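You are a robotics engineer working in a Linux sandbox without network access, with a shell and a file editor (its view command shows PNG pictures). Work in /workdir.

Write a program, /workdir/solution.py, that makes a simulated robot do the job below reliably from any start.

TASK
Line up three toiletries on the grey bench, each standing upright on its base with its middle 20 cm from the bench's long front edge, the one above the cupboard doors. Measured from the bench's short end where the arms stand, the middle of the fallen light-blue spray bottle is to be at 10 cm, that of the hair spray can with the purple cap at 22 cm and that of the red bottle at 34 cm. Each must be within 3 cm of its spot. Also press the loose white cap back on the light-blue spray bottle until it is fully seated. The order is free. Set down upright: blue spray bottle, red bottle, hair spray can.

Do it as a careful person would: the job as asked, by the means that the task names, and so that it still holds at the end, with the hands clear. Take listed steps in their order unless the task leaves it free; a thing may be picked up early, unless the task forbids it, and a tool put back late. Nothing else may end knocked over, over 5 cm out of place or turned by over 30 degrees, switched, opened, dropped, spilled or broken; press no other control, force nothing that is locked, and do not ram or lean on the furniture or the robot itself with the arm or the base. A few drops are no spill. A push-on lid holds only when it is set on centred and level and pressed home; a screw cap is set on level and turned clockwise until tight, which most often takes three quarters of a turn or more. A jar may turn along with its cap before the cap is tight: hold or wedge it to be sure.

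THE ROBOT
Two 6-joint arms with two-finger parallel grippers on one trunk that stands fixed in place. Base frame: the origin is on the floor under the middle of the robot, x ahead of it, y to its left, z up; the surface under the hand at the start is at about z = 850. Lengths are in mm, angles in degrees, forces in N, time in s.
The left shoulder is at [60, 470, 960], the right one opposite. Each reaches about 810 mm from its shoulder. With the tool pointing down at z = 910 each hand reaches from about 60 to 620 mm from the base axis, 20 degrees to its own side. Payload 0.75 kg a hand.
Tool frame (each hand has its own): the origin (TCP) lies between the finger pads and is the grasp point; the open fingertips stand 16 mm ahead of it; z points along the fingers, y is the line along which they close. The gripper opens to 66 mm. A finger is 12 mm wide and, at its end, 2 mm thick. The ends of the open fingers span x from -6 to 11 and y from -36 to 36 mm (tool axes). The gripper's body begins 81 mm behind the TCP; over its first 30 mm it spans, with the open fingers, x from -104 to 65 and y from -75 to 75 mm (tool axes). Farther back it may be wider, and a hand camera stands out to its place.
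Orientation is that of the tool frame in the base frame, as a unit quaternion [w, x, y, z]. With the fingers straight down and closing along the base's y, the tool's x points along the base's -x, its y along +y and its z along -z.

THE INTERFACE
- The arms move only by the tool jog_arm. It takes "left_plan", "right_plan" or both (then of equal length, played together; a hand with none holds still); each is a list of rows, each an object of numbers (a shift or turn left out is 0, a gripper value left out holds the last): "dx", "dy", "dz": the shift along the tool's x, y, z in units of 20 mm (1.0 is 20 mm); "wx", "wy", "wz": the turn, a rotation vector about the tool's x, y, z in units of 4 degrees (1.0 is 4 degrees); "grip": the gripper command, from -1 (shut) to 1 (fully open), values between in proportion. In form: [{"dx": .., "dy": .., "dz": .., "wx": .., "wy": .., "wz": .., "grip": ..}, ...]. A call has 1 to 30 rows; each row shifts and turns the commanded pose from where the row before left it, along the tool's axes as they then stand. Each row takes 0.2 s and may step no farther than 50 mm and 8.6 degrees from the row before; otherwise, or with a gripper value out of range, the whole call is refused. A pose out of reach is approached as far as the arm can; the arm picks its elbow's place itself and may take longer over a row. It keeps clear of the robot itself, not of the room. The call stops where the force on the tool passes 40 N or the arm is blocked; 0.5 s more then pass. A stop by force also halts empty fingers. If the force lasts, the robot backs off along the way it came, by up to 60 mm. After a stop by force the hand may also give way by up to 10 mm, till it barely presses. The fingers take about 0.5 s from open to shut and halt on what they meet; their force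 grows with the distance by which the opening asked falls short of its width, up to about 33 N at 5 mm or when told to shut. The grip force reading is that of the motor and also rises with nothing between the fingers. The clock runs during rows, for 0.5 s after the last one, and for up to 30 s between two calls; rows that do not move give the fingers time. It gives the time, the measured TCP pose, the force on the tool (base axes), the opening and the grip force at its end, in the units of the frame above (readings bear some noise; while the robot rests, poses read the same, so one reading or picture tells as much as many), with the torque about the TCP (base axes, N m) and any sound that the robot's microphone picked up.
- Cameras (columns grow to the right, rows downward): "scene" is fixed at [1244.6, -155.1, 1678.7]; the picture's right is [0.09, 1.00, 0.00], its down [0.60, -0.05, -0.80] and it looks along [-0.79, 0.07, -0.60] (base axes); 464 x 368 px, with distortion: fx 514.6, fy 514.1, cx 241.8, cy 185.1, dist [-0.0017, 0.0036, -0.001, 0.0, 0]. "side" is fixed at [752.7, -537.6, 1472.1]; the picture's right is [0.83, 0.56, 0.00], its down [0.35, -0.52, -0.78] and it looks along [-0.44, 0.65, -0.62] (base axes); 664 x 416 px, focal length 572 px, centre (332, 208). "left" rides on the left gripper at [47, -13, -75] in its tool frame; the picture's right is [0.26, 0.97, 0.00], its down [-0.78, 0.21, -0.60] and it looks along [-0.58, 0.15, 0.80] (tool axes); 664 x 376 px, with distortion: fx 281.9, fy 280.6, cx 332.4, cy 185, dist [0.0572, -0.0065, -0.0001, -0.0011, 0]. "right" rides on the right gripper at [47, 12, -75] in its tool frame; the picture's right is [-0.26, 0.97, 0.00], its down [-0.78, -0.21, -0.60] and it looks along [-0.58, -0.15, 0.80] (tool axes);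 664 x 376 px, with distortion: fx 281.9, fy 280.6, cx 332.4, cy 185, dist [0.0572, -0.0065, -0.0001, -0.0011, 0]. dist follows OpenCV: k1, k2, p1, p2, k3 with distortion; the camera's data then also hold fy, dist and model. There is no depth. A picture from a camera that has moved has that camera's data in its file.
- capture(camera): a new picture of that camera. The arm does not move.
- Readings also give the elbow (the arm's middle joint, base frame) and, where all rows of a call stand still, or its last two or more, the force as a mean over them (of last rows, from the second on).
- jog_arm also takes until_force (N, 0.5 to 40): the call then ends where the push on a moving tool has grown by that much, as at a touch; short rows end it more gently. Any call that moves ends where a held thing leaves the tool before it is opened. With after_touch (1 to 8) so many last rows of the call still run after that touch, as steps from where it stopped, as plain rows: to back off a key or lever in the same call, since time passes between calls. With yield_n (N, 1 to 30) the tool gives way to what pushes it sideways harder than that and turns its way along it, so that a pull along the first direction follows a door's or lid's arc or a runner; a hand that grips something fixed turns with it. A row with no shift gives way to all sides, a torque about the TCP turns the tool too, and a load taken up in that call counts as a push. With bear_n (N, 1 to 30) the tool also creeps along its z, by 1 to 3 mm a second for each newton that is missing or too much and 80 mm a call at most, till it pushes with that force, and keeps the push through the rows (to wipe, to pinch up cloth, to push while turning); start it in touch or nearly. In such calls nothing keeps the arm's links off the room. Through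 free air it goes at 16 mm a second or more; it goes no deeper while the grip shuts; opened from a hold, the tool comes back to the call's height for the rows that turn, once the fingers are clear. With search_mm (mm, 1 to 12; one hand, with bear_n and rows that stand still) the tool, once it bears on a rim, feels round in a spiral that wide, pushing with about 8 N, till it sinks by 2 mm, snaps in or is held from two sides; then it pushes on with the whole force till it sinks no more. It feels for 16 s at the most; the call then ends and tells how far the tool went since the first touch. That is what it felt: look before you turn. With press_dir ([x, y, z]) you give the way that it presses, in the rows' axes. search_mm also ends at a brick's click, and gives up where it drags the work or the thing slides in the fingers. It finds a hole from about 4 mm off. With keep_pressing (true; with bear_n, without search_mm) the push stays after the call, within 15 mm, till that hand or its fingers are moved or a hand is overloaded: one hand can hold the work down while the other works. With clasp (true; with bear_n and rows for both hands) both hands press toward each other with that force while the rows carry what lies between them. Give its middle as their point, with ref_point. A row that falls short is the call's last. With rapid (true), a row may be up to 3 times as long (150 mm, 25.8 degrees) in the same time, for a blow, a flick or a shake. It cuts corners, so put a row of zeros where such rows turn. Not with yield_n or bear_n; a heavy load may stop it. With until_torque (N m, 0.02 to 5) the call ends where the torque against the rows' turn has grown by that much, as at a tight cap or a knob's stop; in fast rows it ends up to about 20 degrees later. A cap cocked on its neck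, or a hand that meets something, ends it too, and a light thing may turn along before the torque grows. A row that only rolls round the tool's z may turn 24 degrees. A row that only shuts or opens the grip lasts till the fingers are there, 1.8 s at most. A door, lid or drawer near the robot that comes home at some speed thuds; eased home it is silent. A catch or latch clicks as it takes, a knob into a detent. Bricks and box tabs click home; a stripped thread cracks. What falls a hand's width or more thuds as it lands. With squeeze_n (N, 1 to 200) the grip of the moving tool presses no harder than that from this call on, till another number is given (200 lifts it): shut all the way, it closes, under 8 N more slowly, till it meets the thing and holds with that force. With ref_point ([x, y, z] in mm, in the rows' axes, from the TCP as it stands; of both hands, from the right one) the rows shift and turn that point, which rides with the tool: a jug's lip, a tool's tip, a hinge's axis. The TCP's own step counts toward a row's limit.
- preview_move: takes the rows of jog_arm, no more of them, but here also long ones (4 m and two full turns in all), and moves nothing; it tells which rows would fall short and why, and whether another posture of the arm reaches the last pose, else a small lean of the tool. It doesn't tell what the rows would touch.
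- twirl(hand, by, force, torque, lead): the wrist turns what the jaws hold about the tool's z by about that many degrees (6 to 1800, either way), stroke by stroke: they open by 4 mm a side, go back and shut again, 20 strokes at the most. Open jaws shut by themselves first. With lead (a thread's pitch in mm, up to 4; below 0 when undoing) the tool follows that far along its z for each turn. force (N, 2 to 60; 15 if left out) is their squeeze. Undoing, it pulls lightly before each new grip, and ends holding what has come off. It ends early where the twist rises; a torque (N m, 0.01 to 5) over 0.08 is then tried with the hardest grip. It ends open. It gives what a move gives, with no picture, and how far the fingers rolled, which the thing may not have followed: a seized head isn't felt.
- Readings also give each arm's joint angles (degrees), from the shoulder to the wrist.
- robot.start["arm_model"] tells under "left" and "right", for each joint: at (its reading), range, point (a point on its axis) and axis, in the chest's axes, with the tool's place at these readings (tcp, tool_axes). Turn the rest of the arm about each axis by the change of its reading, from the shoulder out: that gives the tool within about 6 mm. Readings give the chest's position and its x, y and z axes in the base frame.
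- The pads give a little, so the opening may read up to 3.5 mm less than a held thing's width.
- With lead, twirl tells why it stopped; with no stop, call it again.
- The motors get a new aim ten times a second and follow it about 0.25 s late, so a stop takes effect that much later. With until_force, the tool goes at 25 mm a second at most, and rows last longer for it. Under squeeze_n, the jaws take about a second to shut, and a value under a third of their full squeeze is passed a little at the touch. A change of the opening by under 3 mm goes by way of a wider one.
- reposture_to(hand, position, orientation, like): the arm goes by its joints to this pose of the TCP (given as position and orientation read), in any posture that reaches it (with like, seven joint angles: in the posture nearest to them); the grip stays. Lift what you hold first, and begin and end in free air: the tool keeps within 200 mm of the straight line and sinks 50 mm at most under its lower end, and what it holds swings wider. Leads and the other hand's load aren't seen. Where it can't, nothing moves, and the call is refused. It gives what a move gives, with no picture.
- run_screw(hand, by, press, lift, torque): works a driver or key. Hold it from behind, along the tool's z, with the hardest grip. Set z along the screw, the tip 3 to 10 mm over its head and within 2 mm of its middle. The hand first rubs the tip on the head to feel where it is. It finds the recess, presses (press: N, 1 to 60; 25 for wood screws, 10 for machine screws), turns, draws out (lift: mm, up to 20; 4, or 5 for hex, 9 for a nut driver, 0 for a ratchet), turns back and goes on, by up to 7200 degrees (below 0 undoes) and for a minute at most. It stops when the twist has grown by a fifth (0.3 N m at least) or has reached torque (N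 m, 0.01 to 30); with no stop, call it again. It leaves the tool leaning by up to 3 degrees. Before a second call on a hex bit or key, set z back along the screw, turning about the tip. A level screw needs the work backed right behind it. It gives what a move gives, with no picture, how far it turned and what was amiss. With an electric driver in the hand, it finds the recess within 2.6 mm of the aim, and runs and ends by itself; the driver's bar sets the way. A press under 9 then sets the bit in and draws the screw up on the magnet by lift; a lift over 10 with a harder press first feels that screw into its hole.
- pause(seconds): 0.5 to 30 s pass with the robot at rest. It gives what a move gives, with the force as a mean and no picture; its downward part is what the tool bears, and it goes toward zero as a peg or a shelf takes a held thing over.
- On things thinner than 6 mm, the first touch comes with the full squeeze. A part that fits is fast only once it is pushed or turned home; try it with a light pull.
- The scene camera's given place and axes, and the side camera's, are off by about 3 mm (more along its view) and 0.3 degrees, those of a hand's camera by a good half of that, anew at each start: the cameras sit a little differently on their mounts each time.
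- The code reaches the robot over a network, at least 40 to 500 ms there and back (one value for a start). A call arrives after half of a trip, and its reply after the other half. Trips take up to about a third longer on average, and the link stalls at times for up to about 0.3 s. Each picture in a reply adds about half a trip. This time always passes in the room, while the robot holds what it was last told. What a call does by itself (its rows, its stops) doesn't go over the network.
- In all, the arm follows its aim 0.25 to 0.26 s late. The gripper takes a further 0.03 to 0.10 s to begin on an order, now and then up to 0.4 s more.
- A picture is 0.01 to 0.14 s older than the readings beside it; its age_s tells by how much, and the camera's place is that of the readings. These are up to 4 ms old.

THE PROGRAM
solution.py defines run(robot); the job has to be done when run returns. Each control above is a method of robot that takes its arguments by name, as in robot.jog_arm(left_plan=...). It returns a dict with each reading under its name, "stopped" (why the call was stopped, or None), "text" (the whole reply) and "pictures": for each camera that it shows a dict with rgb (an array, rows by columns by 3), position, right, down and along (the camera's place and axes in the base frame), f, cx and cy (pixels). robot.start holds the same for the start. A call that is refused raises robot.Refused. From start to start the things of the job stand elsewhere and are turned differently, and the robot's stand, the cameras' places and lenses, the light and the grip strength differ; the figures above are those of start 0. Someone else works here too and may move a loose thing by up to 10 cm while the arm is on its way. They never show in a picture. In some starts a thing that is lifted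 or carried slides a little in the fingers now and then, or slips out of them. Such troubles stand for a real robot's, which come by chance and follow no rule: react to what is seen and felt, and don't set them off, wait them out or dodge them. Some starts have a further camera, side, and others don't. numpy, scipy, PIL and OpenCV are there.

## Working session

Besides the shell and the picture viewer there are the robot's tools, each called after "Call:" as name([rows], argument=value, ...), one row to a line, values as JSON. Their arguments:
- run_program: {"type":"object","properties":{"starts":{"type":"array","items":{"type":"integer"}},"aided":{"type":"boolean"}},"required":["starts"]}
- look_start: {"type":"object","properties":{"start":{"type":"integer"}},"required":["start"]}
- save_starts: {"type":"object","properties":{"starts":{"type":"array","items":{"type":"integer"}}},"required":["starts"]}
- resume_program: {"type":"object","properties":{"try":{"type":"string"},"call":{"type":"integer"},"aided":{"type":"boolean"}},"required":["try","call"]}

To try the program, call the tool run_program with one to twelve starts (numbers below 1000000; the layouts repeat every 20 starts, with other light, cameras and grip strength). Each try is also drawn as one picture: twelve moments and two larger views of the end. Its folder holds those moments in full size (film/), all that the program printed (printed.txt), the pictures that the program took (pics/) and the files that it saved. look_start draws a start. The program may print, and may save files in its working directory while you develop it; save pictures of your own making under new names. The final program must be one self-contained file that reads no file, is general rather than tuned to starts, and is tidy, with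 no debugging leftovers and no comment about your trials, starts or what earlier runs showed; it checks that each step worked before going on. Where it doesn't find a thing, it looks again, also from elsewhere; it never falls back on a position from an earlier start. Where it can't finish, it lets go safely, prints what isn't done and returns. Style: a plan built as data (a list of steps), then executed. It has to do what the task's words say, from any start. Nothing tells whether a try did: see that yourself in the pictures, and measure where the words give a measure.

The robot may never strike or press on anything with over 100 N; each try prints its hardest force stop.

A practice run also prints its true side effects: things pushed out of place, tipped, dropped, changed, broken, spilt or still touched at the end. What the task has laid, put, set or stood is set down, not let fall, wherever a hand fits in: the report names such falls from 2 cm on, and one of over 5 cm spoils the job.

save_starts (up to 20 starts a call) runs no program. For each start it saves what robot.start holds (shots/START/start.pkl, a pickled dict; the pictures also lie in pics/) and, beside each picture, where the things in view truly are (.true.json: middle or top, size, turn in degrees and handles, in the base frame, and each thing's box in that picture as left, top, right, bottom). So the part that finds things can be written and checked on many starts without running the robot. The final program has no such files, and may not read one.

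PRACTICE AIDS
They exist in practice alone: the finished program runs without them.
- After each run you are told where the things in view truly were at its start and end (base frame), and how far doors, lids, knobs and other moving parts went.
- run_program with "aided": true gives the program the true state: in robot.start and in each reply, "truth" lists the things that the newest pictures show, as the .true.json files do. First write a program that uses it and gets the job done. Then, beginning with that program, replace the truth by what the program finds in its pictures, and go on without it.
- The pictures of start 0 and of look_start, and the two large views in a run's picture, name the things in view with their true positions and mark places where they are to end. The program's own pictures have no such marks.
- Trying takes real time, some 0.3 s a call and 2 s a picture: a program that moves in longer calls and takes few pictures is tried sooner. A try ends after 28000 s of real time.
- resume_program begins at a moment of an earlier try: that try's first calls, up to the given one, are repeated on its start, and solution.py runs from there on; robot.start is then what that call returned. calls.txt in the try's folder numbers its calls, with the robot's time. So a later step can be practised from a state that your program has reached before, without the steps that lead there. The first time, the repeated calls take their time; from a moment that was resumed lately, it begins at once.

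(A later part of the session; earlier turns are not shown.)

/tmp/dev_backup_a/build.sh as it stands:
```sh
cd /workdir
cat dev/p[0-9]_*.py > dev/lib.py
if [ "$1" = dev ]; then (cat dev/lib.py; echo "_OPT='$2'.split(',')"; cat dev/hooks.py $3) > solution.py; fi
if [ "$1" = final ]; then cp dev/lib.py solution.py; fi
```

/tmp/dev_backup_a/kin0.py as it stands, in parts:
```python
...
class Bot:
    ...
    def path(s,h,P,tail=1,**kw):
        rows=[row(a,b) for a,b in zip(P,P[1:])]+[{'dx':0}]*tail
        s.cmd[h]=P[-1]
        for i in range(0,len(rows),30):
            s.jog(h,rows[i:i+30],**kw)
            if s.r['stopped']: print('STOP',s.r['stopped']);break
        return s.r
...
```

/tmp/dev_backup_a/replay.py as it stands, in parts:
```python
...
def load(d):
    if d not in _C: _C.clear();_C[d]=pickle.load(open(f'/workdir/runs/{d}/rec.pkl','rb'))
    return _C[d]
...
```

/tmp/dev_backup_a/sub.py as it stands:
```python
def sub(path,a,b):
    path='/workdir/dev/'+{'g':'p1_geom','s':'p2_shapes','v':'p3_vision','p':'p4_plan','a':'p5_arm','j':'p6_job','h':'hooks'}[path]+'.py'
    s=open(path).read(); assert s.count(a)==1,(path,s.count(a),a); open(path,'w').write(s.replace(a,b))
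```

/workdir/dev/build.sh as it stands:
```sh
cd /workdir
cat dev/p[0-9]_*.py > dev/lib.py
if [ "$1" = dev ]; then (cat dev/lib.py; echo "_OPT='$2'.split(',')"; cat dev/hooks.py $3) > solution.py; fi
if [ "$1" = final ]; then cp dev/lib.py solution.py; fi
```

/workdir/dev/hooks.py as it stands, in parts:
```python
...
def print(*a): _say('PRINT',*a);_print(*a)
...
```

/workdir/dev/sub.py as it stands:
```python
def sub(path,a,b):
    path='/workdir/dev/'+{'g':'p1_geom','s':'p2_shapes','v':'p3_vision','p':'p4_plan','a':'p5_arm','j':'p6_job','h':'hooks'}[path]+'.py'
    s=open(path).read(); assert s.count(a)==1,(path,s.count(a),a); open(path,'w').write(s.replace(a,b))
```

Call:
run_program(starts=[61,68,69,70,71,72,73,74,75,76,77,78], aided=true)

```text
start 61: the program ran to its end; ended at 241 s after 155 calls; force stops 0; side effects: none; picture: runs/016_start61/film.png
truly, at the start (base frame, mm): face mist bottle middle [421.0, -120.0, 872.0], turned 90.0 degrees; bench front top [1050.0, -48.0, 850.0], turned 90.0 degrees; hair oil bottle middle [525.0, 28.0, 932.0], turned 96.0 degrees; hair spray can middle [338.0, -32.0, 927.0], turned 53.0 degrees; lid middle [338.0, -32.0, 994.0], turned 53.0 degrees; hair oil flip lid middle [525.0, 28.0, 1020.0], turned to -0.0 degrees (shut 0.0, open 150.0); spray cap middle [380.0, -200.0, 874.0], turned 90.0 degrees; spray bottle trigger middle [371.0, -454.0, 1075.0], turned to -0.0 degrees (shut 0.0, open 20.0); bottle cap middle [362.0, -242.0, 865.0], turned 166.0 degrees; hair gel bottle middle [349.0, -294.0, 864.0], turned 166.0 degrees; spray bottle middle [335.0, -460.0, 985.0], turned -170.0 degrees; face mist spray button middle [514.0, -120.0, 872.0], slid to -0.0 (shut 0.0, open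 5.0); toothbrush middle [417.0, -593.0, 1218.0], turned 34.0 degrees; toothbrush mug middle [395.0, -605.0, 1170.0], turned -170.0 degrees; rinsing beaker middle [500.0, -490.0, 900.0], turned 90.0 degrees; toothbrush middle [374.0, -619.0, 1218.0], turned -146.0 degrees
truly, at the end (base frame, mm): face mist bottle middle [364.0, -115.0, 931.0], turned 126.0 degrees; hair oil bottle middle [607.0, -110.0, 932.0], turned 2.0 degrees; hair spray can middle [485.0, -120.0, 927.0], turned 82.0 degrees; face mist spray button middle [364.0, -115.0, 1024.0], slid to -0.0 (shut 0.0, open 5.0); spray cap middle [364.0, -115.0, 1017.0], turned 166.0 degrees; spray bottle trigger middle [371.0, -454.0, 1075.0], turned to -0.0 degrees (shut 0.0, open 20.0); lid middle [485.0, -120.0, 994.0], turned 82.0 degrees; bottle cap middle [362.0, -242.0, 865.0], turned 166.0 degrees; hair gel bottle middle [349.0, -294.0, 864.0], turned 166.0 degrees; spray bottle middle [335.0, -460.0, 985.0], turned -170.0 degrees; hair oil flip lid middle [607.0, -111.0, 1020.0], turned to -0.0 degrees (shut 0.0, open 150.0); toothbrush middle [417.0, -593.0, 1218.0], turned 34.0 degrees; toothbrush mug middle [395.0, -605.0, 1170.0], turned -170.0 degrees; toothbrush middle [374.0, -619.0, 1218.0], turned -146.0 degrees; rinsing beaker middle [500.0, -490.0, 900.0], turned 90.0 degrees; lid middle [640.0, -480.0, 1051.0], turned -175.0 degrees
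truly, parts that move: hair oil flip lid turns from 0 (shut) to 150 (open) degrees: -0 at the start, -0 to -0 on the way, -0 at the end; spray bottle trigger turns from 0 (shut) to 20 (open) degrees: -0 at the start, -0 to -0 on the way, -0 at the end; face mist spray button slides from 0 (shut) to 5 (open) mm: -0 at the start, -0 to -0 on the way, -0 at the end
Done.

start 68: the program ran to its end; ended at 244 s after 163 calls; force stops 0; side effects: none; picture: runs/016_start68/film.png
truly, at the start (base frame, mm): face mist bottle middle [421.0, -70.0, 872.0], turned 90.0 degrees; bench front top [1050.0, 2.0, 850.0], turned 90.0 degrees; hair oil bottle middle [602.0, 50.0, 932.0], turned 53.0 degrees; hair spray can middle [376.0, 0.0, 927.0], turned 72.0 degrees; lid middle [376.0, 0.0, 994.0], turned 72.0 degrees; spray cap middle [380.0, -150.0, 874.0], turned 90.0 degrees; bottle cap middle [362.0, -192.0, 865.0], turned 166.0 degrees; spray bottle trigger middle [371.0, -404.0, 1075.0], turned to -0.0 degrees (shut 0.0, open 20.0); hair gel bottle middle [349.0, -244.0, 864.0], turned 166.0 degrees; spray bottle middle [335.0, -410.0, 985.0], turned -170.0 degrees; hair oil flip lid middle [602.0, 50.0, 1020.0], turned to -0.0 degrees (shut 0.0, open 150.0); face mist spray button middle [514.0, -70.0, 872.0], slid to -0.0 (shut 0.0, open 5.0); rinsing beaker middle [500.0, -440.0, 900.0], turned 90.0 degrees; toothbrush mug middle [395.0, -555.0, 1170.0], turned -170.0 degrees; toothbrush middle [417.0, -543.0, 1218.0], turned 34.0 degrees; hand cream bottle middle [627.0, -282.0, 864.0], turned -122.0 degrees
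truly, at the end (base frame, mm): face mist bottle middle [369.0, -69.0, 931.0], turned 82.0 degrees; hair oil bottle middle [612.0, -71.0, 932.0], turned -1.0 degrees; hair spray can middle [496.0, -72.0, 927.0], turned 119.0 degrees; spray bottle trigger middle [371.0, -404.0, 1075.0], turned to -0.0 degrees (shut 0.0, open 20.0); face mist spray button middle [369.0, -69.0, 1024.0], slid to -0.0 (shut 0.0, open 5.0); spray cap middle [369.0, -69.0, 1017.0], turned 107.0 degrees; spray bottle middle [335.0, -410.0, 985.0], turned -170.0 degrees; lid middle [496.0, -72.0, 994.0], turned 119.0 degrees; hair gel bottle middle [349.0, -244.0, 864.0], turned 166.0 degrees; bottle cap middle [362.0, -192.0, 865.0], turned 166.0 degrees; toothbrush middle [417.0, -543.0, 1218.0], turned 34.0 degrees; toothbrush mug middle [395.0, -555.0, 1170.0], turned -170.0 degrees; toothbrush middle [374.0, -569.0, 1218.0], turned -146.0 degrees; hair oil flip lid middle [612.0, -72.0, 1020.0], turned to -0.0 degrees (shut 0.0, open 150.0); rinsing beaker middle [500.0, -440.0, 900.0], turned 90.0 degrees; lid middle [640.0, -430.0, 1051.0], turned -175.0 degrees
truly, parts that move: spray bottle trigger turns from 0 (shut) to 20 (open) degrees: -0 at the start, -0 to -0 on the way, -0 at the end; hair oil flip lid turns from 0 (shut) to 150 (open) degrees: -0 at the start, -0 to -0 on the way, -0 at the end; face mist spray button slides from 0 (shut) to 5 (open) mm: -0 at the start, -0 to -0 on the way, -0 at the end; right bench cupboard door turns from 0 (shut) to 108 (open) degrees: 0 at the start, 0 to 0 on the way, 0 at the end
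Done.

start 69: the program ran to its end; ended at 309 s after 199 calls; force stops 0; side effects: none; picture: runs/016_start69/film.png
truly, at the start (base frame, mm): face mist bottle middle [471.0, -70.0, 872.0], turned 90.0 degrees; bench front top [1100.0, 2.0, 850.0], turned 90.0 degrees; hair oil bottle middle [618.0, 70.0, 932.0], turned 126.0 degrees; hair spray can middle [421.0, 1.0, 927.0], turned 85.0 degrees; lid middle [421.0, 1.0, 994.0], turned 85.0 degrees; spray cap middle [430.0, -150.0, 874.0], turned 90.0 degrees; bottle cap middle [412.0, -192.0, 865.0], turned 166.0 degrees; hair gel bottle middle [399.0, -244.0, 864.0], turned 166.0 degrees; spray bottle trigger middle [421.0, -404.0, 1075.0], turned to -0.0 degrees (shut 0.0, open 20.0); spray bottle middle [385.0, -410.0, 985.0], turned -170.0 degrees; face mist spray button middle [564.0, -70.0, 872.0], slid to -0.0 (shut 0.0, open 5.0); hair oil flip lid middle [618.0, 70.0, 1020.0], turned to -0.0 degrees (shut 0.0, open 150.0); rinsing beaker middle [550.0, -440.0, 900.0], turned 90.0 degrees; hand cream bottle middle [677.0, -282.0, 864.0], turned -122.0 degrees; toothbrush mug middle [445.0, -555.0, 1170.0], turned -170.0 degrees; toothbrush middle [467.0, -543.0, 1218.0], turned 34.0 degrees
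truly, at the end (base frame, mm): face mist bottle middle [418.0, -66.0, 931.0], turned 112.0 degrees; bench front top [1100.0, 2.0, 850.0], turned 90.0 degrees; hair oil bottle middle [659.0, -64.0, 932.0], turned -168.0 degrees; hair spray can middle [536.0, -71.0, 927.0], turned 98.0 degrees; spray bottle trigger middle [421.0, -404.0, 1075.0], turned to -0.0 degrees (shut 0.0, open 20.0); face mist spray button middle [418.0, -66.0, 1024.0], slid to -0.0 (shut 0.0, open 5.0); spray cap middle [418.0, -66.0, 1017.0], turned 109.0 degrees; spray bottle middle [385.0, -410.0, 985.0], turned -170.0 degrees; hair gel bottle middle [399.0, -244.0, 864.0], turned 166.0 degrees; bottle cap middle [412.0, -192.0, 865.0], turned 166.0 degrees; lid middle [536.0, -71.0, 994.0], turned 98.0 degrees; toothbrush middle [467.0, -543.0, 1218.0], turned 34.0 degrees; toothbrush mug middle [445.0, -555.0, 1170.0], turned -170.0 degrees; toothbrush middle [424.0, -569.0, 1218.0], turned -146.0 degrees; hair oil flip lid middle [659.0, -64.0, 1020.0], turned to -0.0 degrees (shut 0.0, open 150.0); rinsing beaker middle [550.0, -440.0, 900.0], turned 90.0 degrees
truly, parts that move: spray bottle trigger turns from 0 (shut) to 20 (open) degrees: -0 at the start, -0 to -0 on the way, -0 at the end; face mist spray button slides from 0 (shut) to 5 (open) mm: -0 at the start, -0 to -0 on the way, -0 at the end; hair oil flip lid turns from 0 (shut) to 150 (open) degrees: -0 at the start, -0 to -0 on the way, -0 at the end
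Setback: the red bottle has slid in the fingers
Done.

start 70: the program ran to its end; ended at 238 s after 151 calls; force stops 0; side effects: none; picture: runs/016_start70/film.png
truly, at the start (base frame, mm): face mist bottle middle [421.0, -120.0, 872.0], turned 90.0 degrees; bench front top [1050.0, -48.0, 850.0], turned 90.0 degrees; hair oil bottle middle [528.0, 26.0, 932.0], turned -142.0 degrees; hair spray can middle [395.0, 49.0, 927.0], turned 57.0 degrees; lid middle [395.0, 49.0, 994.0], turned 57.0 degrees; hair oil flip lid middle [528.0, 26.0, 1020.0], turned to -0.0 degrees (shut 0.0, open 150.0); spray bottle trigger middle [371.0, -453.0, 1075.0], turned to -0.0 degrees (shut 0.0, open 20.0); spray cap middle [380.0, -200.0, 874.0], turned 90.0 degrees; bottle cap middle [362.0, -242.0, 865.0], turned 166.0 degrees; hair gel bottle middle [349.0, -294.0, 864.0], turned 166.0 degrees; spray bottle middle [335.0, -460.0, 985.0], turned -170.0 degrees; face mist spray button middle [514.0, -120.0, 872.0], slid to -0.0 (shut 0.0, open 5.0); toothbrush mug middle [395.0, -605.0, 1170.0], turned -170.0 degrees; rinsing beaker middle [500.0, -490.0, 900.0], turned 90.0 degrees
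truly, at the end (base frame, mm): face mist bottle middle [372.0, -123.0, 931.0], turned 127.0 degrees; hair oil bottle middle [613.0, -120.0, 932.0], turned 174.0 degrees; hair spray can middle [493.0, -126.0, 927.0], turned 118.0 degrees; face mist spray button middle [372.0, -123.0, 1024.0], slid to -0.0 (shut 0.0, open 5.0); spray cap middle [372.0, -123.0, 1017.0], turned 148.0 degrees; spray bottle trigger middle [371.0, -453.0, 1075.0], turned to -0.0 degrees (shut 0.0, open 20.0); lid middle [493.0, -126.0, 994.0], turned 118.0 degrees; bottle cap middle [362.0, -242.0, 865.0], turned 166.0 degrees; hair gel bottle middle [349.0, -294.0, 864.0], turned 166.0 degrees; spray bottle middle [335.0, -460.0, 985.0], turned -170.0 degrees; hair oil flip lid middle [613.0, -119.0, 1020.0], turned to -0.0 degrees (shut 0.0, open 150.0); toothbrush mug middle [395.0, -605.0, 1170.0], turned -170.0 degrees; rinsing beaker middle [500.0, -490.0, 900.0], turned 90.0 degrees; lid middle [640.0, -480.0, 1051.0], turned -175.0 degrees; hand cream bottle middle [627.0, -332.0, 864.0], turned -122.0 degrees
truly, parts that move: hair oil flip lid turns from 0 (shut) to 150 (open) degrees: -0 at the start, -0 to -0 on the way, -0 at the end; spray bottle trigger turns from 0 (shut) to 20 (open) degrees: -0 at the start, -0 to -0 on the way, -0 at the end; face mist spray button slides from 0 (shut) to 5 (open) mm: -0 at the start, -0 to -0 on the way, -0 at the end; right bench cupboard door turns from 0 (shut) to 108 (open) degrees: 0 at the start, 0 to 0 on the way, 0 at the end
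Done.

start 71: the program ran to its end; ended at 239 s after 158 calls; force stops 0; side effects: none; picture: runs/016_start71/film.png
truly, at the start (base frame, mm): face mist bottle middle [421.0, -120.0, 872.0], turned 90.0 degrees; bench front top [1050.0, -48.0, 850.0], turned 90.0 degrees; hair oil bottle middle [488.0, 40.0, 932.0], turned -144.0 degrees; hair spray can middle [380.0, 53.0, 927.0], turned -33.0 degrees; lid middle [380.0, 53.0, 994.0], turned -33.0 degrees; spray bottle trigger middle [371.0, -454.0, 1075.0], turned to -0.0 degrees (shut 0.0, open 20.0); spray bottle middle [335.0, -460.0, 985.0], turned -170.0 degrees; hair gel bottle middle [349.0, -294.0, 864.0], turned 166.0 degrees; hair oil flip lid middle [488.0, 40.0, 1020.0], turned to -0.0 degrees (shut 0.0, open 150.0); bottle cap middle [362.0, -242.0, 865.0], turned 166.0 degrees; spray cap middle [380.0, -200.0, 874.0], turned 90.0 degrees; rinsing beaker middle [500.0, -490.0, 900.0], turned 90.0 degrees; lid middle [640.0, -480.0, 1051.0], turned -175.0 degrees; hand cream bottle middle [627.0, -332.0, 864.0], turned -122.0 degrees; mouthwash bottle middle [640.0, -480.0, 956.0], turned -175.0 degrees; face mist spray button middle [514.0, -120.0, 872.0], slid to -0.0 (shut 0.0, open 5.0)
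truly, at the end (base frame, mm): face mist bottle middle [376.0, -123.0, 931.0], turned 124.0 degrees; hair oil bottle middle [617.0, -129.0, 932.0], turned 161.0 degrees; hair spray can middle [499.0, -127.0, 927.0], turned -12.0 degrees; face mist spray button middle [376.0, -123.0, 1024.0], slid to -0.0 (shut 0.0, open 5.0); spray cap middle [376.0, -123.0, 1017.0], turned 46.0 degrees; spray bottle trigger middle [371.0, -454.0, 1075.0], turned to -0.0 degrees (shut 0.0, open 20.0); lid middle [499.0, -127.0, 994.0], turned -12.0 degrees; bottle cap middle [362.0, -242.0, 865.0], turned 166.0 degrees; hair gel bottle middle [349.0, -294.0, 864.0], turned 166.0 degrees; spray bottle middle [335.0, -460.0, 985.0], turned -170.0 degrees; hair oil flip lid middle [617.0, -128.0, 1020.0], turned to -0.0 degrees (shut 0.0, open 150.0); toothbrush middle [417.0, -593.0, 1218.0], turned 34.0 degrees; toothbrush mug middle [395.0, -605.0, 1170.0], turned -170.0 degrees; toothbrush middle [374.0, -619.0, 1218.0], turned -146.0 degrees; rinsing beaker middle [500.0, -490.0, 900.0], turned 90.0 degrees; lid middle [640.0, -480.0, 1051.0], turned -175.0 degrees
truly, parts that move: spray bottle trigger turns from 0 (shut) to 20 (open) degrees: -0 at the start, -0 to -0 on the way, -0 at the end; hair oil flip lid turns from 0 (shut) to 150 (open) degrees: -0 at the start, -0 to -0 on the way, -0 at the end; face mist spray button slides from 0 (shut) to 5 (open) mm: -0 at the start, -0 to -0 on the way, -0 at the end; right bench cupboard door turns from 0 (shut) to 108 (open) degrees: 0 at the start, 0 to 0 on the way, 0 at the end
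Done.

start 72: the program ran to its end; ended at 235 s after 151 calls; force stops 0; side effects: none; picture: runs/016_start72/film.png
truly, at the start (base frame, mm): face mist bottle middle [421.0, -120.0, 872.0], turned 90.0 degrees; bench front top [1050.0, -48.0, 850.0], turned 90.0 degrees; hair oil bottle middle [558.0, -21.0, 932.0], turned -7.0 degrees; hair spray can middle [348.0, 16.0, 927.0], turned 17.0 degrees; lid middle [348.0, 16.0, 994.0], turned 17.0 degrees; spray bottle trigger middle [371.0, -454.0, 1075.0], turned to -0.0 degrees (shut 0.0, open 20.0); spray bottle middle [335.0, -460.0, 985.0], turned -170.0 degrees; hair gel bottle middle [349.0, -294.0, 864.0], turned 166.0 degrees; spray cap middle [380.0, -200.0, 874.0], turned 90.0 degrees; bottle cap middle [362.0, -242.0, 865.0], turned 166.0 degrees; hair oil flip lid middle [558.0, -21.0, 1020.0], turned to -0.0 degrees (shut 0.0, open 150.0); toothbrush middle [417.0, -593.0, 1218.0], turned 34.0 degrees; toothbrush mug middle [395.0, -605.0, 1170.0], turned -170.0 degrees; face mist spray button middle [514.0, -120.0, 872.0], slid to -0.0 (shut 0.0, open 5.0); toothbrush middle [374.0, -619.0, 1218.0], turned -146.0 degrees; rinsing beaker middle [500.0, -490.0, 900.0], turned 90.0 degrees
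truly, at the end (base frame, mm): face mist bottle middle [372.0, -118.0, 931.0], turned 126.0 degrees; bench front top [1050.0, -48.0, 850.0], turned 90.0 degrees; hair oil bottle middle [611.0, -118.0, 932.0], turned -1.0 degrees; hair spray can middle [494.0, -124.0, 927.0], turned 35.0 degrees; face mist spray button middle [372.0, -118.0, 1024.0], slid to -0.0 (shut 0.0, open 5.0); spray cap middle [372.0, -118.0, 1017.0], turned 43.0 degrees; spray bottle trigger middle [371.0, -454.0, 1075.0], turned to -0.0 degrees (shut 0.0, open 20.0); lid middle [494.0, -124.0, 994.0], turned 35.0 degrees; bottle cap middle [362.0, -242.0, 865.0], turned 166.0 degrees; hair gel bottle middle [349.0, -294.0, 864.0], turned 166.0 degrees; spray bottle middle [335.0, -460.0, 985.0], turned -170.0 degrees; hair oil flip lid middle [611.0, -118.0, 1020.0], turned to -0.0 degrees (shut 0.0, open 150.0); toothbrush middle [417.0, -593.0, 1218.0], turned 34.0 degrees; toothbrush mug middle [395.0, -605.0, 1170.0], turned -170.0 degrees; toothbrush middle [374.0, -619.0, 1218.0], turned -146.0 degrees; rinsing beaker middle [500.0, -490.0, 900.0], turned 90.0 degrees
truly, parts that move: spray bottle trigger turns from 0 (shut) to 20 (open) degrees: -0 at the start, -0 to -0 on the way, -0 at the end; hair oil flip lid turns from 0 (shut) to 150 (open) degrees: -0 at the start, -0 to -0 on the way, -0 at the end; face mist spray button slides from 0 (shut) to 5 (open) mm: -0 at the start, -0 to -0 on the way, -0 at the end
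Done.

start 73: the program ran to its end; ended at 334 s after 191 calls; force stops 0; side effects: none; picture: runs/016_start73/film.png
truly, at the start (base frame, mm): face mist bottle middle [421.0, -70.0, 872.0], turned 90.0 degrees; bench front top [1050.0, 2.0, 850.0], turned 90.0 degrees; hair oil bottle middle [434.0, -4.0, 932.0], turned 4.0 degrees; hair spray can middle [324.0, 67.0, 927.0], turned -83.0 degrees; lid middle [324.0, 67.0, 994.0], turned -83.0 degrees; spray bottle trigger middle [371.0, -404.0, 1075.0], turned to -0.0 degrees (shut 0.0, open 20.0); hair oil flip lid middle [434.0, -4.0, 1020.0], turned to -0.0 degrees (shut 0.0, open 150.0); spray bottle middle [335.0, -410.0, 985.0], turned -170.0 degrees; hair gel bottle middle [349.0, -244.0, 864.0], turned 166.0 degrees; bottle cap middle [362.0, -192.0, 865.0], turned 166.0 degrees; spray cap middle [380.0, -150.0, 874.0], turned 90.0 degrees; rinsing beaker middle [500.0, -440.0, 900.0], turned 90.0 degrees; face mist spray button middle [514.0, -70.0, 872.0], slid to -0.0 (shut 0.0, open 5.0); toothbrush mug middle [395.0, -555.0, 1170.0], turned -170.0 degrees; toothbrush middle [417.0, -543.0, 1218.0], turned 34.0 degrees; lid middle [640.0, -430.0, 1051.0], turned -175.0 degrees
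truly, at the end (base frame, mm): face mist bottle middle [371.0, -62.0, 931.0], turned 85.0 degrees; bench front top [1050.0, 2.0, 850.0], turned 90.0 degrees; hair oil bottle middle [613.0, -61.0, 932.0], turned -1.0 degrees; hair spray can middle [490.0, -64.0, 927.0], turned -34.0 degrees; spray bottle trigger middle [371.0, -404.0, 1075.0], turned to -0.0 degrees (shut 0.0, open 20.0); face mist spray button middle [371.0, -62.0, 1024.0], slid to -0.0 (shut 0.0, open 5.0); spray cap middle [371.0, -62.0, 1017.0], turned 96.0 degrees; spray bottle middle [335.0, -410.0, 985.0], turned -170.0 degrees; lid middle [490.0, -64.0, 994.0], turned -34.0 degrees; hair gel bottle middle [349.0, -244.0, 864.0], turned 166.0 degrees; bottle cap middle [362.0, -192.0, 865.0], turned 166.0 degrees; toothbrush middle [417.0, -543.0, 1218.0], turned 34.0 degrees; toothbrush mug middle [395.0, -555.0, 1170.0], turned -170.0 degrees; toothbrush middle [374.0, -569.0, 1218.0], turned -146.0 degrees; hair oil flip lid middle [613.0, -62.0, 1020.0], turned to -0.0 degrees (shut 0.0, open 150.0); rinsing beaker middle [500.0, -440.0, 900.0], turned 90.0 degrees
truly, parts that move: spray bottle trigger turns from 0 (shut) to 20 (open) degrees: -0 at the start, -0 to -0 on the way, -0 at the end; hair oil flip lid turns from 0 (shut) to 150 (open) degrees: -0 at the start, -0 to -0 on the way, -0 at the end; face mist spray button slides from 0 (shut) to 5 (open) mm: -0 at the start, -0 to -0 on the way, -0 at the end; right bench cupboard door turns from 0 (shut) to 108 (open) degrees: 0 at the start, 0 to 0 on the way, 0 at the end
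Setback: the hair spray can has slid in the fingers
Done.

start 74: the program ran to its end; ended at 249 s after 163 calls; force stops 0; side effects: none; picture: runs/016_start74/film.png
truly, at the start (base frame, mm): face mist bottle middle [421.0, -70.0, 872.0], turned 90.0 degrees; bench front top [1050.0, 2.0, 850.0], turned 90.0 degrees; hair oil bottle middle [455.0, 88.0, 932.0], turned 52.0 degrees; hair spray can middle [341.0, 7.0, 927.0], turned -75.0 degrees; lid middle [341.0, 7.0, 994.0], turned -75.0 degrees; hair oil flip lid middle [455.0, 88.0, 1020.0], turned to -0.0 degrees (shut 0.0, open 150.0); spray cap middle [380.0, -150.0, 874.0], turned 90.0 degrees; spray bottle trigger middle [371.0, -404.0, 1075.0], turned to -0.0 degrees (shut 0.0, open 20.0); bottle cap middle [362.0, -192.0, 865.0], turned 166.0 degrees; hair gel bottle middle [349.0, -244.0, 864.0], turned 166.0 degrees; spray bottle middle [335.0, -410.0, 985.0], turned -170.0 degrees; face mist spray button middle [514.0, -70.0, 872.0], slid to -0.0 (shut 0.0, open 5.0); rinsing beaker middle [500.0, -440.0, 900.0], turned 90.0 degrees; hand cream bottle middle [627.0, -282.0, 864.0], turned -122.0 degrees; lid middle [640.0, -430.0, 1051.0], turned -175.0 degrees; mouthwash bottle middle [640.0, -430.0, 956.0], turned -175.0 degrees
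truly, at the end (base frame, mm): face mist bottle middle [366.0, -71.0, 931.0], turned 126.0 degrees; hair oil bottle middle [610.0, -75.0, 932.0], turned 136.0 degrees; hair spray can middle [492.0, -72.0, 927.0], turned -67.0 degrees; spray bottle trigger middle [371.0, -404.0, 1075.0], turned to -0.0 degrees (shut 0.0, open 20.0); face mist spray button middle [366.0, -71.0, 1024.0], slid to -0.0 (shut 0.0, open 5.0); spray cap middle [366.0, -71.0, 1017.0], turned -113.0 degrees; spray bottle middle [335.0, -410.0, 985.0], turned -170.0 degrees; lid middle [492.0, -72.0, 994.0], turned -67.0 degrees; hair gel bottle middle [349.0, -244.0, 864.0], turned 166.0 degrees; bottle cap middle [362.0, -192.0, 865.0], turned 166.0 degrees; hair oil flip lid middle [610.0, -74.0, 1020.0], turned to -0.0 degrees (shut 0.0, open 150.0); rinsing beaker middle [500.0, -440.0, 900.0], turned 90.0 degrees; lid middle [640.0, -430.0, 1051.0], turned -175.0 degrees; sponge middle [350.0, -550.0, 866.0]; hand cream bottle middle [627.0, -282.0, 864.0], turned -122.0 degrees
truly, parts that move: hair oil flip lid turns from 0 (shut) to 150 (open) degrees: -0 at the start, -0 to -0 on the way, -0 at the end; spray bottle trigger turns from 0 (shut) to 20 (open) degrees: -0 at the start, -0 to -0 on the way, -0 at the end; face mist spray button slides from 0 (shut) to 5 (open) mm: -0 at the start, -0 to -0 on the way, -0 at the end; right bench cupboard door turns from 0 (shut) to 108 (open) degrees: 0 at the start, 0 to 0 on the way, 0 at the end
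Done.

start 75: the program ran to its end; ended at 379 s after 249 calls; force stops 8, the hardest at 40 N; side effects: none; picture: runs/016_start75/film.png
truly, at the start (base frame, mm): face mist bottle middle [471.0, -120.0, 872.0], turned 90.0 degrees; bench front top [1100.0, -48.0, 850.0], turned 90.0 degrees; hair oil bottle middle [587.0, 38.0, 932.0], turned -155.0 degrees; hair spray can middle [389.0, 44.0, 927.0], turned -68.0 degrees; lid middle [389.0, 44.0, 994.0], turned -68.0 degrees; spray cap middle [430.0, -200.0, 874.0], turned 90.0 degrees; bottle cap middle [412.0, -242.0, 865.0], turned 166.0 degrees; hair gel bottle middle [399.0, -294.0, 864.0], turned 166.0 degrees; spray bottle trigger middle [421.0, -454.0, 1075.0], turned to -0.0 degrees (shut 0.0, open 20.0); hair oil flip lid middle [587.0, 38.0, 1020.0], turned to -0.0 degrees (shut 0.0, open 150.0); spray bottle middle [385.0, -460.0, 985.0], turned -170.0 degrees; face mist spray button middle [564.0, -120.0, 872.0], slid to -0.0 (shut 0.0, open 5.0); rinsing beaker middle [550.0, -490.0, 900.0], turned 90.0 degrees; hand cream bottle middle [677.0, -332.0, 864.0], turned -122.0 degrees; toothbrush mug middle [445.0, -605.0, 1170.0], turned -170.0 degrees; lid middle [690.0, -480.0, 1051.0], turned -175.0 degrees
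truly, at the end (base frame, mm): face mist bottle middle [421.0, -118.0, 931.0], turned -168.0 degrees; hair oil bottle middle [661.0, -121.0, 932.0], turned -168.0 degrees; hair spray can middle [548.0, -129.0, 927.0], turned -27.0 degrees; face mist spray button middle [421.0, -118.0, 1024.0], slid to -0.0 (shut 0.0, open 5.0); spray cap middle [421.0, -118.0, 1017.0], turned 130.0 degrees; spray bottle trigger middle [421.0, -454.0, 1075.0], turned to -0.0 degrees (shut 0.0, open 20.0); lid middle [548.0, -129.0, 994.0], turned -27.0 degrees; bottle cap middle [412.0, -242.0, 865.0], turned 166.0 degrees; hair gel bottle middle [399.0, -294.0, 864.0], turned 166.0 degrees; spray bottle middle [385.0, -460.0, 985.0], turned -170.0 degrees; hair oil flip lid middle [661.0, -121.0, 1020.0], turned to -0.0 degrees (shut 0.0, open 150.0); toothbrush mug middle [445.0, -605.0, 1170.0], turned -170.0 degrees; rinsing beaker middle [550.0, -490.0, 900.0], turned 90.0 degrees
truly, parts that move: spray bottle trigger turns from 0 (shut) to 20 (open) degrees: -0 at the start, -0 to -0 on the way, -0 at the end; hair oil flip lid turns from 0 (shut) to 150 (open) degrees: -0 at the start, -0 to -0 on the way, -0 at the end; face mist spray button slides from 0 (shut) to 5 (open) mm: -0 at the start, -0 to -0 on the way, -0 at the end; right bench cupboard door turns from 0 (shut) to 108 (open) degrees: 0 at the start, 0 to 0 on the way, 0 at the end
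Setback: the blue spray bottle has been moved
Done.

start 76: the program ran to its end; ended at 295 s after 164 calls; force stops 0; side effects: none; picture: runs/016_start76/film.png
truly, at the start (base frame, mm): face mist bottle middle [421.0, -70.0, 872.0], turned 90.0 degrees; bench front top [1050.0, 2.0, 850.0], turned 90.0 degrees; hair oil bottle middle [457.0, 51.0, 932.0], turned 146.0 degrees; hair spray can middle [354.0, -7.0, 927.0], turned 89.0 degrees; lid middle [354.0, -7.0, 994.0], turned 89.0 degrees; hair oil flip lid middle [457.0, 51.0, 1020.0], turned to -0.0 degrees (shut 0.0, open 150.0); spray cap middle [380.0, -150.0, 874.0], turned 90.0 degrees; bottle cap middle [362.0, -192.0, 865.0], turned 166.0 degrees; hair gel bottle middle [349.0, -244.0, 864.0], turned 166.0 degrees; spray bottle trigger middle [371.0, -404.0, 1075.0], turned to -0.0 degrees (shut 0.0, open 20.0); face mist spray button middle [514.0, -70.0, 872.0], slid to -0.0 (shut 0.0, open 5.0); spray bottle middle [335.0, -410.0, 985.0], turned -170.0 degrees; rinsing beaker middle [500.0, -440.0, 900.0], turned 90.0 degrees; hand cream bottle middle [627.0, -282.0, 864.0], turned -122.0 degrees; lid middle [640.0, -430.0, 1051.0], turned -175.0 degrees; toothbrush mug middle [395.0, -555.0, 1170.0], turned -170.0 degrees
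truly, at the end (base frame, mm): face mist bottle middle [371.0, -59.0, 931.0], turned 82.0 degrees; hair oil bottle middle [614.0, -56.0, 932.0], turned 141.0 degrees; hair spray can middle [492.0, -62.0, 927.0], turned 149.0 degrees; spray bottle trigger middle [371.0, -404.0, 1075.0], turned to -0.0 degrees (shut 0.0, open 20.0); face mist spray button middle [371.0, -59.0, 1024.0], slid to -0.0 (shut 0.0, open 5.0); spray cap middle [371.0, -59.0, 1017.0], turned 105.0 degrees; spray bottle middle [335.0, -410.0, 985.0], turned -170.0 degrees; hair gel bottle middle [349.0, -244.0, 864.0], turned 166.0 degrees; lid middle [492.0, -62.0, 994.0], turned 149.0 degrees; bottle cap middle [362.0, -192.0, 865.0], turned 166.0 degrees; toothbrush middle [417.0, -543.0, 1218.0], turned 34.0 degrees; toothbrush mug middle [395.0, -555.0, 1170.0], turned -170.0 degrees; toothbrush middle [374.0, -569.0, 1218.0], turned -146.0 degrees; hair oil flip lid middle [615.0, -55.0, 1020.0], turned to -0.0 degrees (shut 0.0, open 150.0); rinsing beaker middle [500.0, -440.0, 900.0], turned 90.0 degrees; lid middle [640.0, -430.0, 1051.0], turned -175.0 degrees
truly, parts that move: hair oil flip lid turns from 0 (shut) to 150 (open) degrees: -0 at the start, -0 to -0 on the way, -0 at the end; spray bottle trigger turns from 0 (shut) to 20 (open) degrees: -0 at the start, -0 to -0 on the way, -0 at the end; face mist spray button slides from 0 (shut) to 5 (open) mm: -0 at the start, -0 to -0 on the way, -0 at the end
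Done.

start 77: the simulator could not run this start; take another

start 78: the program ran to its end; ended at 259 s after 163 calls; force stops 0; side effects: none; picture: runs/016_start78/film.png
truly, at the start (base frame, mm): face mist bottle middle [421.0, -70.0, 872.0], turned 90.0 degrees; bench front top [1050.0, 2.0, 850.0], turned 90.0 degrees; hair oil bottle middle [552.0, -2.0, 932.0], turned 21.0 degrees; hair spray can middle [377.0, 18.0, 927.0], turned -68.0 degrees; lid middle [377.0, 18.0, 994.0], turned -68.0 degrees; spray cap middle [380.0, -150.0, 874.0], turned 90.0 degrees; bottle cap middle [362.0, -192.0, 865.0], turned 166.0 degrees; hair gel bottle middle [349.0, -244.0, 864.0], turned 166.0 degrees; spray bottle trigger middle [371.0, -404.0, 1075.0], turned to -0.0 degrees (shut 0.0, open 20.0); spray bottle middle [335.0, -410.0, 985.0], turned -170.0 degrees; hair oil flip lid middle [552.0, -2.0, 1020.0], turned to -0.0 degrees (shut 0.0, open 150.0); face mist spray button middle [514.0, -70.0, 872.0], slid to -0.0 (shut 0.0, open 5.0); rinsing beaker middle [500.0, -440.0, 900.0], turned 90.0 degrees; hand cream bottle middle [627.0, -282.0, 864.0], turned -122.0 degrees; toothbrush mug middle [395.0, -555.0, 1170.0], turned -170.0 degrees; lid middle [640.0, -430.0, 1051.0], turned -175.0 degrees
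truly, at the end (base frame, mm): face mist bottle middle [377.0, -71.0, 931.0], turned 112.0 degrees; hair oil bottle middle [612.0, -73.0, 932.0], turned -5.0 degrees; hair spray can middle [493.0, -76.0, 927.0], turned -44.0 degrees; spray bottle trigger middle [371.0, -404.0, 1075.0], turned to -0.0 degrees (shut 0.0, open 20.0); face mist spray button middle [377.0, -71.0, 1024.0], slid to -0.0 (shut 0.0, open 5.0); spray cap middle [377.0, -71.0, 1017.0], turned -140.0 degrees; spray bottle middle [335.0, -410.0, 985.0], turned -170.0 degrees; lid middle [493.0, -76.0, 994.0], turned -44.0 degrees; hair gel bottle middle [349.0, -244.0, 864.0], turned 166.0 degrees; bottle cap middle [362.0, -192.0, 865.0], turned 166.0 degrees; toothbrush mug middle [395.0, -555.0, 1170.0], turned -170.0 degrees; hair oil flip lid middle [612.0, -73.0, 1020.0], turned to -0.0 degrees (shut 0.0, open 150.0); rinsing beaker middle [500.0, -440.0, 900.0], turned 90.0 degrees; lid middle [640.0, -430.0, 1051.0], turned -175.0 degrees; sponge middle [350.0, -550.0, 866.0]; hand cream bottle middle [627.0, -282.0, 864.0], turned -122.0 degrees
truly, parts that move: spray bottle trigger turns from 0 (shut) to 20 (open) degrees: -0 at the start, -0 to -0 on the way, -0 at the end; hair oil flip lid turns from 0 (shut) to 150 (open) degrees: -0 at the start, -0 to -0 on the way, -0 at the end; face mist spray button slides from 0 (shut) to 5 (open) mm: -0 at the start, -0 to -0 on the way, -0 at the end
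Done.
```

```bash
cd /workdir; python - <<'E'
import sys;sys.path.insert(0,'dev')
from replay import *
for d in ('016_start75','014_start55'):
    R=load(d);print(d)
    for i,(n,kw,r) in enumerate(R['log']):
        if n!='capture' and r.get('stopped'):
            h='left' if 'left_plan' in kw else 'right';p=next(x[2] for x in R['log'][i-1::-1] if x[0]!='capture')
            print(i+1,h[0],r['stopped'][:22],'rows',len(kw[h+'_plan']),'from',np.array(p[h+'_position']).round(),'to',np.array(r[h+'_position']).round(),'F',np.array(r[h+'_force']).round(),'q',np.delete(r[h+'_joint angles'],2).round(),'open',r[h+'_opening'])
E
grep -n "^>\|travel\|transfer" runs/016_start75/log.txt | cut -c1-150 | head -24
```

```text
016_start75
20 r stopped in row 3 (righ rows 12 from [593.  40. 970.] to [608.  16. 962.] F [-23. -21.  -6.] q [41. 52. 40.  4. 34. -4.] open 40.2
21 r stopped in row 4 (righ rows 11 from [608.  16. 962.] to [625. -14. 977.] F [-14. -11.  -1.] q [39. 50. 42. -2. 36.  4.] open 40.2
22 r stopped in row 4 (righ rows 8 from [625. -14. 977.] to [637. -40. 967.] F [-28. -21.  -6.] q [38. 48. 46. -9. 34. 13.] open 40.2
124 r stopped in row 4 (righ rows 30 from [ 537. -110.  900.] to [545. -93. 892.] F [-16. -10.  -4.] q [34. 58. 29. 10. 85. 24.] open 43.8
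125 r stopped in row 3 (righ rows 30 from [545. -93. 892.] to [549. -88. 898.] F [3. 3. 3.] q [35. 55. 33. 10. 80. 23.] open 43.8
126 r stopped in row 3 (righ rows 30 from [549. -88. 898.] to [553. -80. 897.] F [2. 1. 2.] q [36. 54. 36.  8. 75. 22.] open 43.8
127 r stopped in row 3 (righ rows 30 from [553. -80. 897.] to [552. -78. 897.] F [-23. -16.  -4.] q [36. 52. 40.  8. 71. 21.] open 43.8
128 r stopped in row 6 (righ rows 30 from [552. -78. 897.] to [521. -57. 924.] F [-17. -13.  -3.] q [40. 47. 44.  6. 72. 25.] open 43.8
014_start55
24 r stopped in row 3 (righ rows 10 from [592.  30. 971.] to [596.  23. 964.] F [-14. -12.  -3.] q [44. 52. 41. -7. 36.  8.] open 37.8
25 r stopped in row 3 (righ rows 11 from [596.  23. 964.] to [608.   0. 971.] F [-25. -23.  -4.] q [ 42.  50.  43. -10.  37.  12.] open 34.8
26 r stopped in row 4 (righ rows 8 from [608.   0. 971.] to [624. -28. 966.] F [-22. -18.  -5.] q [ 40.  49.  45. -15.  36.  18.] open 34.6
145 r stopped in row 8 (righ rows 15 from [ 419. -128. 1060.] to [ 420. -128. 1059.] F [ -7. -10.  -7.] q [ 49.  19.  67. -15.  82.  50.] open 0.4
1:> clear_hands call 0
3:    travel 2 +1 miss [0.3 -0.1 0.1 -2.2 0. 1.2] 0.0s q [45. -5. 76. 2. 103. -13.]
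4:    travel 3 +1 miss [-0.5 -0.3 0.2 -1.5 1.4 4.8] 0.0s q [45. -5. 77. 2. 101. -20.]
7:> pick ('red', array([657.5, -122.1, 850. ]), None, False) call 6
8:    travel 7 +1 miss [-0.1 -0.2 -0. 1.3 -1. 3.2] 0.2s q [44. 35. 69. -7. 22. 7.]
19:  transfer right cost 5.8 pitch 35 h 96
20:> set_down ('red', array([657.5, -122.1, 850. ]), None, False) call 19
24:    travel 20 +4 miss [0.4 0.2 0.1 0.1 1.9 -3.7] 0.2s q [34. 42. 59. -31. 30. 40.]
30:> check_place ('red', array([657.5, -122.1, 850. ]), None, False) call 32
31:    travel 33 +1 miss [-0.5 0.6 0.5 -0. 1.5 -3.6] 0.4s q [44. -3. 76. 2. 103. -14.]
34:> pick ('cap', array([517.5, -242.1, 850. ]), None, False) call 36
35:    travel 37 +1 miss [-0.3 0.3 -0. 0. -0.9 -4.6] 0.0s q [43. 34. 64. -12. 95. 136.]
46:  transfer right cost 0.7 pitch 72 h 33
47:> set_down ('cap', array([517.5, -242.1, 850. ]), None, False) call 47
48:    travel 48 +1 miss [-0.5 1. 0. 0.3 -1.6 -4.8] 0.1s q [32. 39. 62. -17. 86. 108.]
54:> check_place ('cap', array([517.5, -242.1, 850. ]), None, False) call 58
55:    travel 59 +1 miss [-0.4 0.7 0.4 0.8 2.3 -3.2] 0.1s q [44. -3. 75. 1. 104. -14.]
58:> pick ('spray', array([417.5, -122.1, 850. ]), None, False) call 62
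59:    travel 63 +1 miss [-0.3 0.6 -0.1 1.5 -0.8 -4.7] 0.0s q [36. 38. 57. 6. 82. 35.]
61:  transfer right cost 1.0 pitch -0 h 94
63:> clear_hands call 65
66:    travel 70 +1 miss [-0.6 0.2 0.1 2.4 0.2 -3.1] 0.0s q [43. -3. 75. 2. 104. -15.]
69:> pick ('red', array([657.5, -202.1, 850. ]), 0, False) call 73
70:    travel 74 +1 miss [-0.4 0.7 0.1 0.7 -0.5 -8.7] 0.2s q [46. 39. 72. -78. 49. 96.]
```

```bash
cd /workdir/dev; python - <<'E'
from sub import sub
sub('a','''                count = math.ceil(max(distance, 5 * angle, 4 * np.abs(b - a).max(), 1.0) / step)
''','''                pace = step * (0.4 if min(a[2], b[2]) < self.STRETCHED else 1.0)
                count = math.ceil(max(distance, 5 * angle, 4 * np.abs(b - a).max(), 1.0) / pace)
''')
sub('a','''    SIGHTING_DOUBT = np.array([0.7] * 3 + [3.0] * 3)
''','''    SIGHTING_DOUBT = np.array([0.7] * 3 + [3.0] * 3)
    STRETCHED = 50.0  # with the elbow bent less, the shoulder's friction reads as a large force on the tool
''')
sub('a','''        for _ in range(8):
            route,''','''        for _ in range(12):
            route,''')
E
grep -n "spare_reach(self.reading)" p5_arm.py; cd ..; python - <<'E'
import sys;sys.path.insert(0,'dev')
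import numpy as np
for e in (40,45,50,55,60,65):
    a=np.hypot(60,300);b=np.radians(e-11.31);print(e,round(a+300-np.sqrt(a*a+9e4+600*a*np.cos(b))))
E
bash dev/build.sh dev none
```

```text
160:            if stopped and self.kin.spare_reach(self.reading) > 60:
40 19
45 26
50 34
55 44
60 54
65 65
```

Call:
run_program(starts=[75,95,115], aided=true)

```text
start 75: the program ran to its end; ended at 276 s after 189 calls; force stops 4, the hardest at 40 N; side effects: none; picture: runs/017_start75/film.png
truly, at the start (base frame, mm): face mist bottle middle [471.0, -120.0, 872.0], turned 90.0 degrees; bench front top [1100.0, -48.0, 850.0], turned 90.0 degrees; hair oil bottle middle [587.0, 38.0, 932.0], turned -155.0 degrees; hair spray can middle [389.0, 44.0, 927.0], turned -68.0 degrees; lid middle [389.0, 44.0, 994.0], turned -68.0 degrees; spray cap middle [430.0, -200.0, 874.0], turned 90.0 degrees; bottle cap middle [412.0, -242.0, 865.0], turned 166.0 degrees; hair gel bottle middle [399.0, -294.0, 864.0], turned 166.0 degrees; spray bottle trigger middle [421.0, -454.0, 1075.0], turned to -0.0 degrees (shut 0.0, open 20.0); hair oil flip lid middle [587.0, 38.0, 1020.0], turned to -0.0 degrees (shut 0.0, open 150.0); spray bottle middle [385.0, -460.0, 985.0], turned -170.0 degrees; face mist spray button middle [564.0, -120.0, 872.0], slid to -0.0 (shut 0.0, open 5.0); rinsing beaker middle [550.0, -490.0, 900.0], turned 90.0 degrees; hand cream bottle middle [677.0, -332.0, 864.0], turned -122.0 degrees; toothbrush mug middle [445.0, -605.0, 1170.0], turned -170.0 degrees; lid middle [690.0, -480.0, 1051.0], turned -175.0 degrees
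truly, at the end (base frame, mm): face mist bottle middle [422.0, -122.0, 931.0], turned 118.0 degrees; hair oil bottle middle [659.0, -120.0, 932.0], turned -169.0 degrees; hair spray can middle [542.0, -123.0, 927.0], turned -20.0 degrees; spray cap middle [422.0, -122.0, 1017.0], turned 151.0 degrees; spray bottle trigger middle [421.0, -454.0, 1075.0], turned to -0.0 degrees (shut 0.0, open 20.0); lid middle [542.0, -123.0, 994.0], turned -20.0 degrees; bottle cap middle [412.0, -242.0, 865.0], turned 166.0 degrees; hair gel bottle middle [399.0, -294.0, 864.0], turned 166.0 degrees; spray bottle middle [385.0, -460.0, 985.0], turned -170.0 degrees; hair oil flip lid middle [659.0, -120.0, 1020.0], turned to -0.0 degrees (shut 0.0, open 150.0); toothbrush mug middle [445.0, -605.0, 1170.0], turned -170.0 degrees; rinsing beaker middle [550.0, -490.0, 900.0], turned 90.0 degrees
truly, parts that move: spray bottle trigger turns from 0 (shut) to 20 (open) degrees: -0 at the start, -0 to -0 on the way, -0 at the end; hair oil flip lid turns from 0 (shut) to 150 (open) degrees: -0 at the start, -0 to -0 on the way, -0 at the end; face mist spray button slides from 0 (shut) to 5 (open) mm: -0 at the start, -0 to -0 on the way, -0 at the end; right bench cupboard door turns from 0 (shut) to 108 (open) degrees: 0 at the start, 0 to 0 on the way, 0 at the end
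Done.

start 95: the program ran to its end; ended at 270 s after 191 calls; force stops 6, the hardest at 40 N; side effects: none; picture: runs/017_start95/film.png
truly, at the start (base frame, mm): face mist bottle middle [471.0, -120.0, 872.0], turned 90.0 degrees; bench front top [1100.0, -48.0, 850.0], turned 90.0 degrees; hair oil bottle middle [587.0, 38.0, 932.0], turned -155.0 degrees; hair spray can middle [389.0, 44.0, 927.0], turned -68.0 degrees; lid middle [389.0, 44.0, 994.0], turned -68.0 degrees; spray bottle trigger middle [421.0, -454.0, 1075.0], turned to -0.0 degrees (shut 0.0, open 20.0); spray cap middle [430.0, -200.0, 874.0], turned 90.0 degrees; bottle cap middle [412.0, -242.0, 865.0], turned 166.0 degrees; hair gel bottle middle [399.0, -294.0, 864.0], turned 166.0 degrees; spray bottle middle [385.0, -460.0, 985.0], turned -170.0 degrees; hair oil flip lid middle [587.0, 38.0, 1020.0], turned to -0.0 degrees (shut 0.0, open 150.0); face mist spray button middle [564.0, -120.0, 872.0], slid to -0.0 (shut 0.0, open 5.0); toothbrush mug middle [445.0, -605.0, 1170.0], turned -170.0 degrees; rinsing beaker middle [550.0, -490.0, 900.0], turned 90.0 degrees; hand cream bottle middle [677.0, -332.0, 864.0], turned -122.0 degrees; lid middle [690.0, -480.0, 1051.0], turned -175.0 degrees
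truly, at the end (base frame, mm): face mist bottle middle [421.0, -122.0, 931.0], turned 120.0 degrees; hair oil bottle middle [661.0, -120.0, 932.0], turned -170.0 degrees; hair spray can middle [542.0, -121.0, 927.0], turned -27.0 degrees; spray cap middle [421.0, -122.0, 1017.0], turned 137.0 degrees; spray bottle trigger middle [421.0, -454.0, 1075.0], turned to -0.0 degrees (shut 0.0, open 20.0); lid middle [542.0, -121.0, 994.0], turned -27.0 degrees; bottle cap middle [412.0, -242.0, 865.0], turned 166.0 degrees; hair gel bottle middle [399.0, -294.0, 864.0], turned 166.0 degrees; spray bottle middle [385.0, -460.0, 985.0], turned -170.0 degrees; hair oil flip lid middle [661.0, -119.0, 1020.0], turned to -0.0 degrees (shut 0.0, open 150.0); toothbrush mug middle [445.0, -605.0, 1170.0], turned -170.0 degrees; rinsing beaker middle [550.0, -490.0, 900.0], turned 90.0 degrees
truly, parts that move: spray bottle trigger turns from 0 (shut) to 20 (open) degrees: -0 at the start, -0 to -0 on the way, -0 at the end; hair oil flip lid turns from 0 (shut) to 150 (open) degrees: -0 at the start, -0 to -0 on the way, -0 at the end; face mist spray button slides from 0 (shut) to 5 (open) mm: -0 at the start, -0 to -0 on the way, -0 at the end
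Done.

start 115: the program ran to its end; ended at 270 s after 187 calls; force stops 6, the hardest at 40 N; side effects: none; picture: runs/017_start115/film.png
truly, at the start (base frame, mm): face mist bottle middle [471.0, -120.0, 872.0], turned 90.0 degrees; bench front top [1100.0, -48.0, 850.0], turned 90.0 degrees; hair oil bottle middle [587.0, 38.0, 932.0], turned -155.0 degrees; hair spray can middle [389.0, 44.0, 927.0], turned -68.0 degrees; lid middle [389.0, 44.0, 994.0], turned -68.0 degrees; spray cap middle [430.0, -200.0, 874.0], turned 90.0 degrees; bottle cap middle [412.0, -242.0, 865.0], turned 166.0 degrees; hair gel bottle middle [399.0, -294.0, 864.0], turned 166.0 degrees; spray bottle trigger middle [421.0, -454.0, 1075.0], turned to -0.0 degrees (shut 0.0, open 20.0); hair oil flip lid middle [587.0, 38.0, 1020.0], turned to -0.0 degrees (shut 0.0, open 150.0); face mist spray button middle [564.0, -120.0, 872.0], slid to -0.0 (shut 0.0, open 5.0); spray bottle middle [385.0, -460.0, 985.0], turned -170.0 degrees; rinsing beaker middle [550.0, -490.0, 900.0], turned 90.0 degrees; hand cream bottle middle [677.0, -332.0, 864.0], turned -122.0 degrees; toothbrush mug middle [445.0, -605.0, 1170.0], turned -170.0 degrees; lid middle [690.0, -480.0, 1051.0], turned -175.0 degrees
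truly, at the end (base frame, mm): face mist bottle middle [419.0, -120.0, 931.0], turned 118.0 degrees; hair oil bottle middle [660.0, -122.0, 932.0], turned -170.0 degrees; hair spray can middle [541.0, -122.0, 927.0], turned -21.0 degrees; spray cap middle [419.0, -120.0, 1017.0], turned 135.0 degrees; spray bottle trigger middle [421.0, -454.0, 1075.0], turned to -0.0 degrees (shut 0.0, open 20.0); lid middle [541.0, -122.0, 994.0], turned -21.0 degrees; bottle cap middle [412.0, -242.0, 865.0], turned 166.0 degrees; hair gel bottle middle [399.0, -294.0, 864.0], turned 166.0 degrees; spray bottle middle [385.0, -460.0, 985.0], turned -170.0 degrees; hair oil flip lid middle [660.0, -122.0, 1020.0], turned to -0.0 degrees (shut 0.0, open 150.0); toothbrush middle [467.0, -593.0, 1218.0], turned 34.0 degrees; toothbrush mug middle [445.0, -605.0, 1170.0], turned -170.0 degrees; toothbrush middle [424.0, -619.0, 1218.0], turned -146.0 degrees; rinsing beaker middle [550.0, -490.0, 900.0], turned 90.0 degrees
truly, parts that move: spray bottle trigger turns from 0 (shut) to 20 (open) degrees: -0 at the start, -0 to -0 on the way, -0 at the end; hair oil flip lid turns from 0 (shut) to 150 (open) degrees: -0 at the start, -0 to -0 on the way, -0 at the end; face mist spray button slides from 0 (shut) to 5 (open) mm: -0 at the start, -0 to -0 on the way, -0 at the end
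Done.
```

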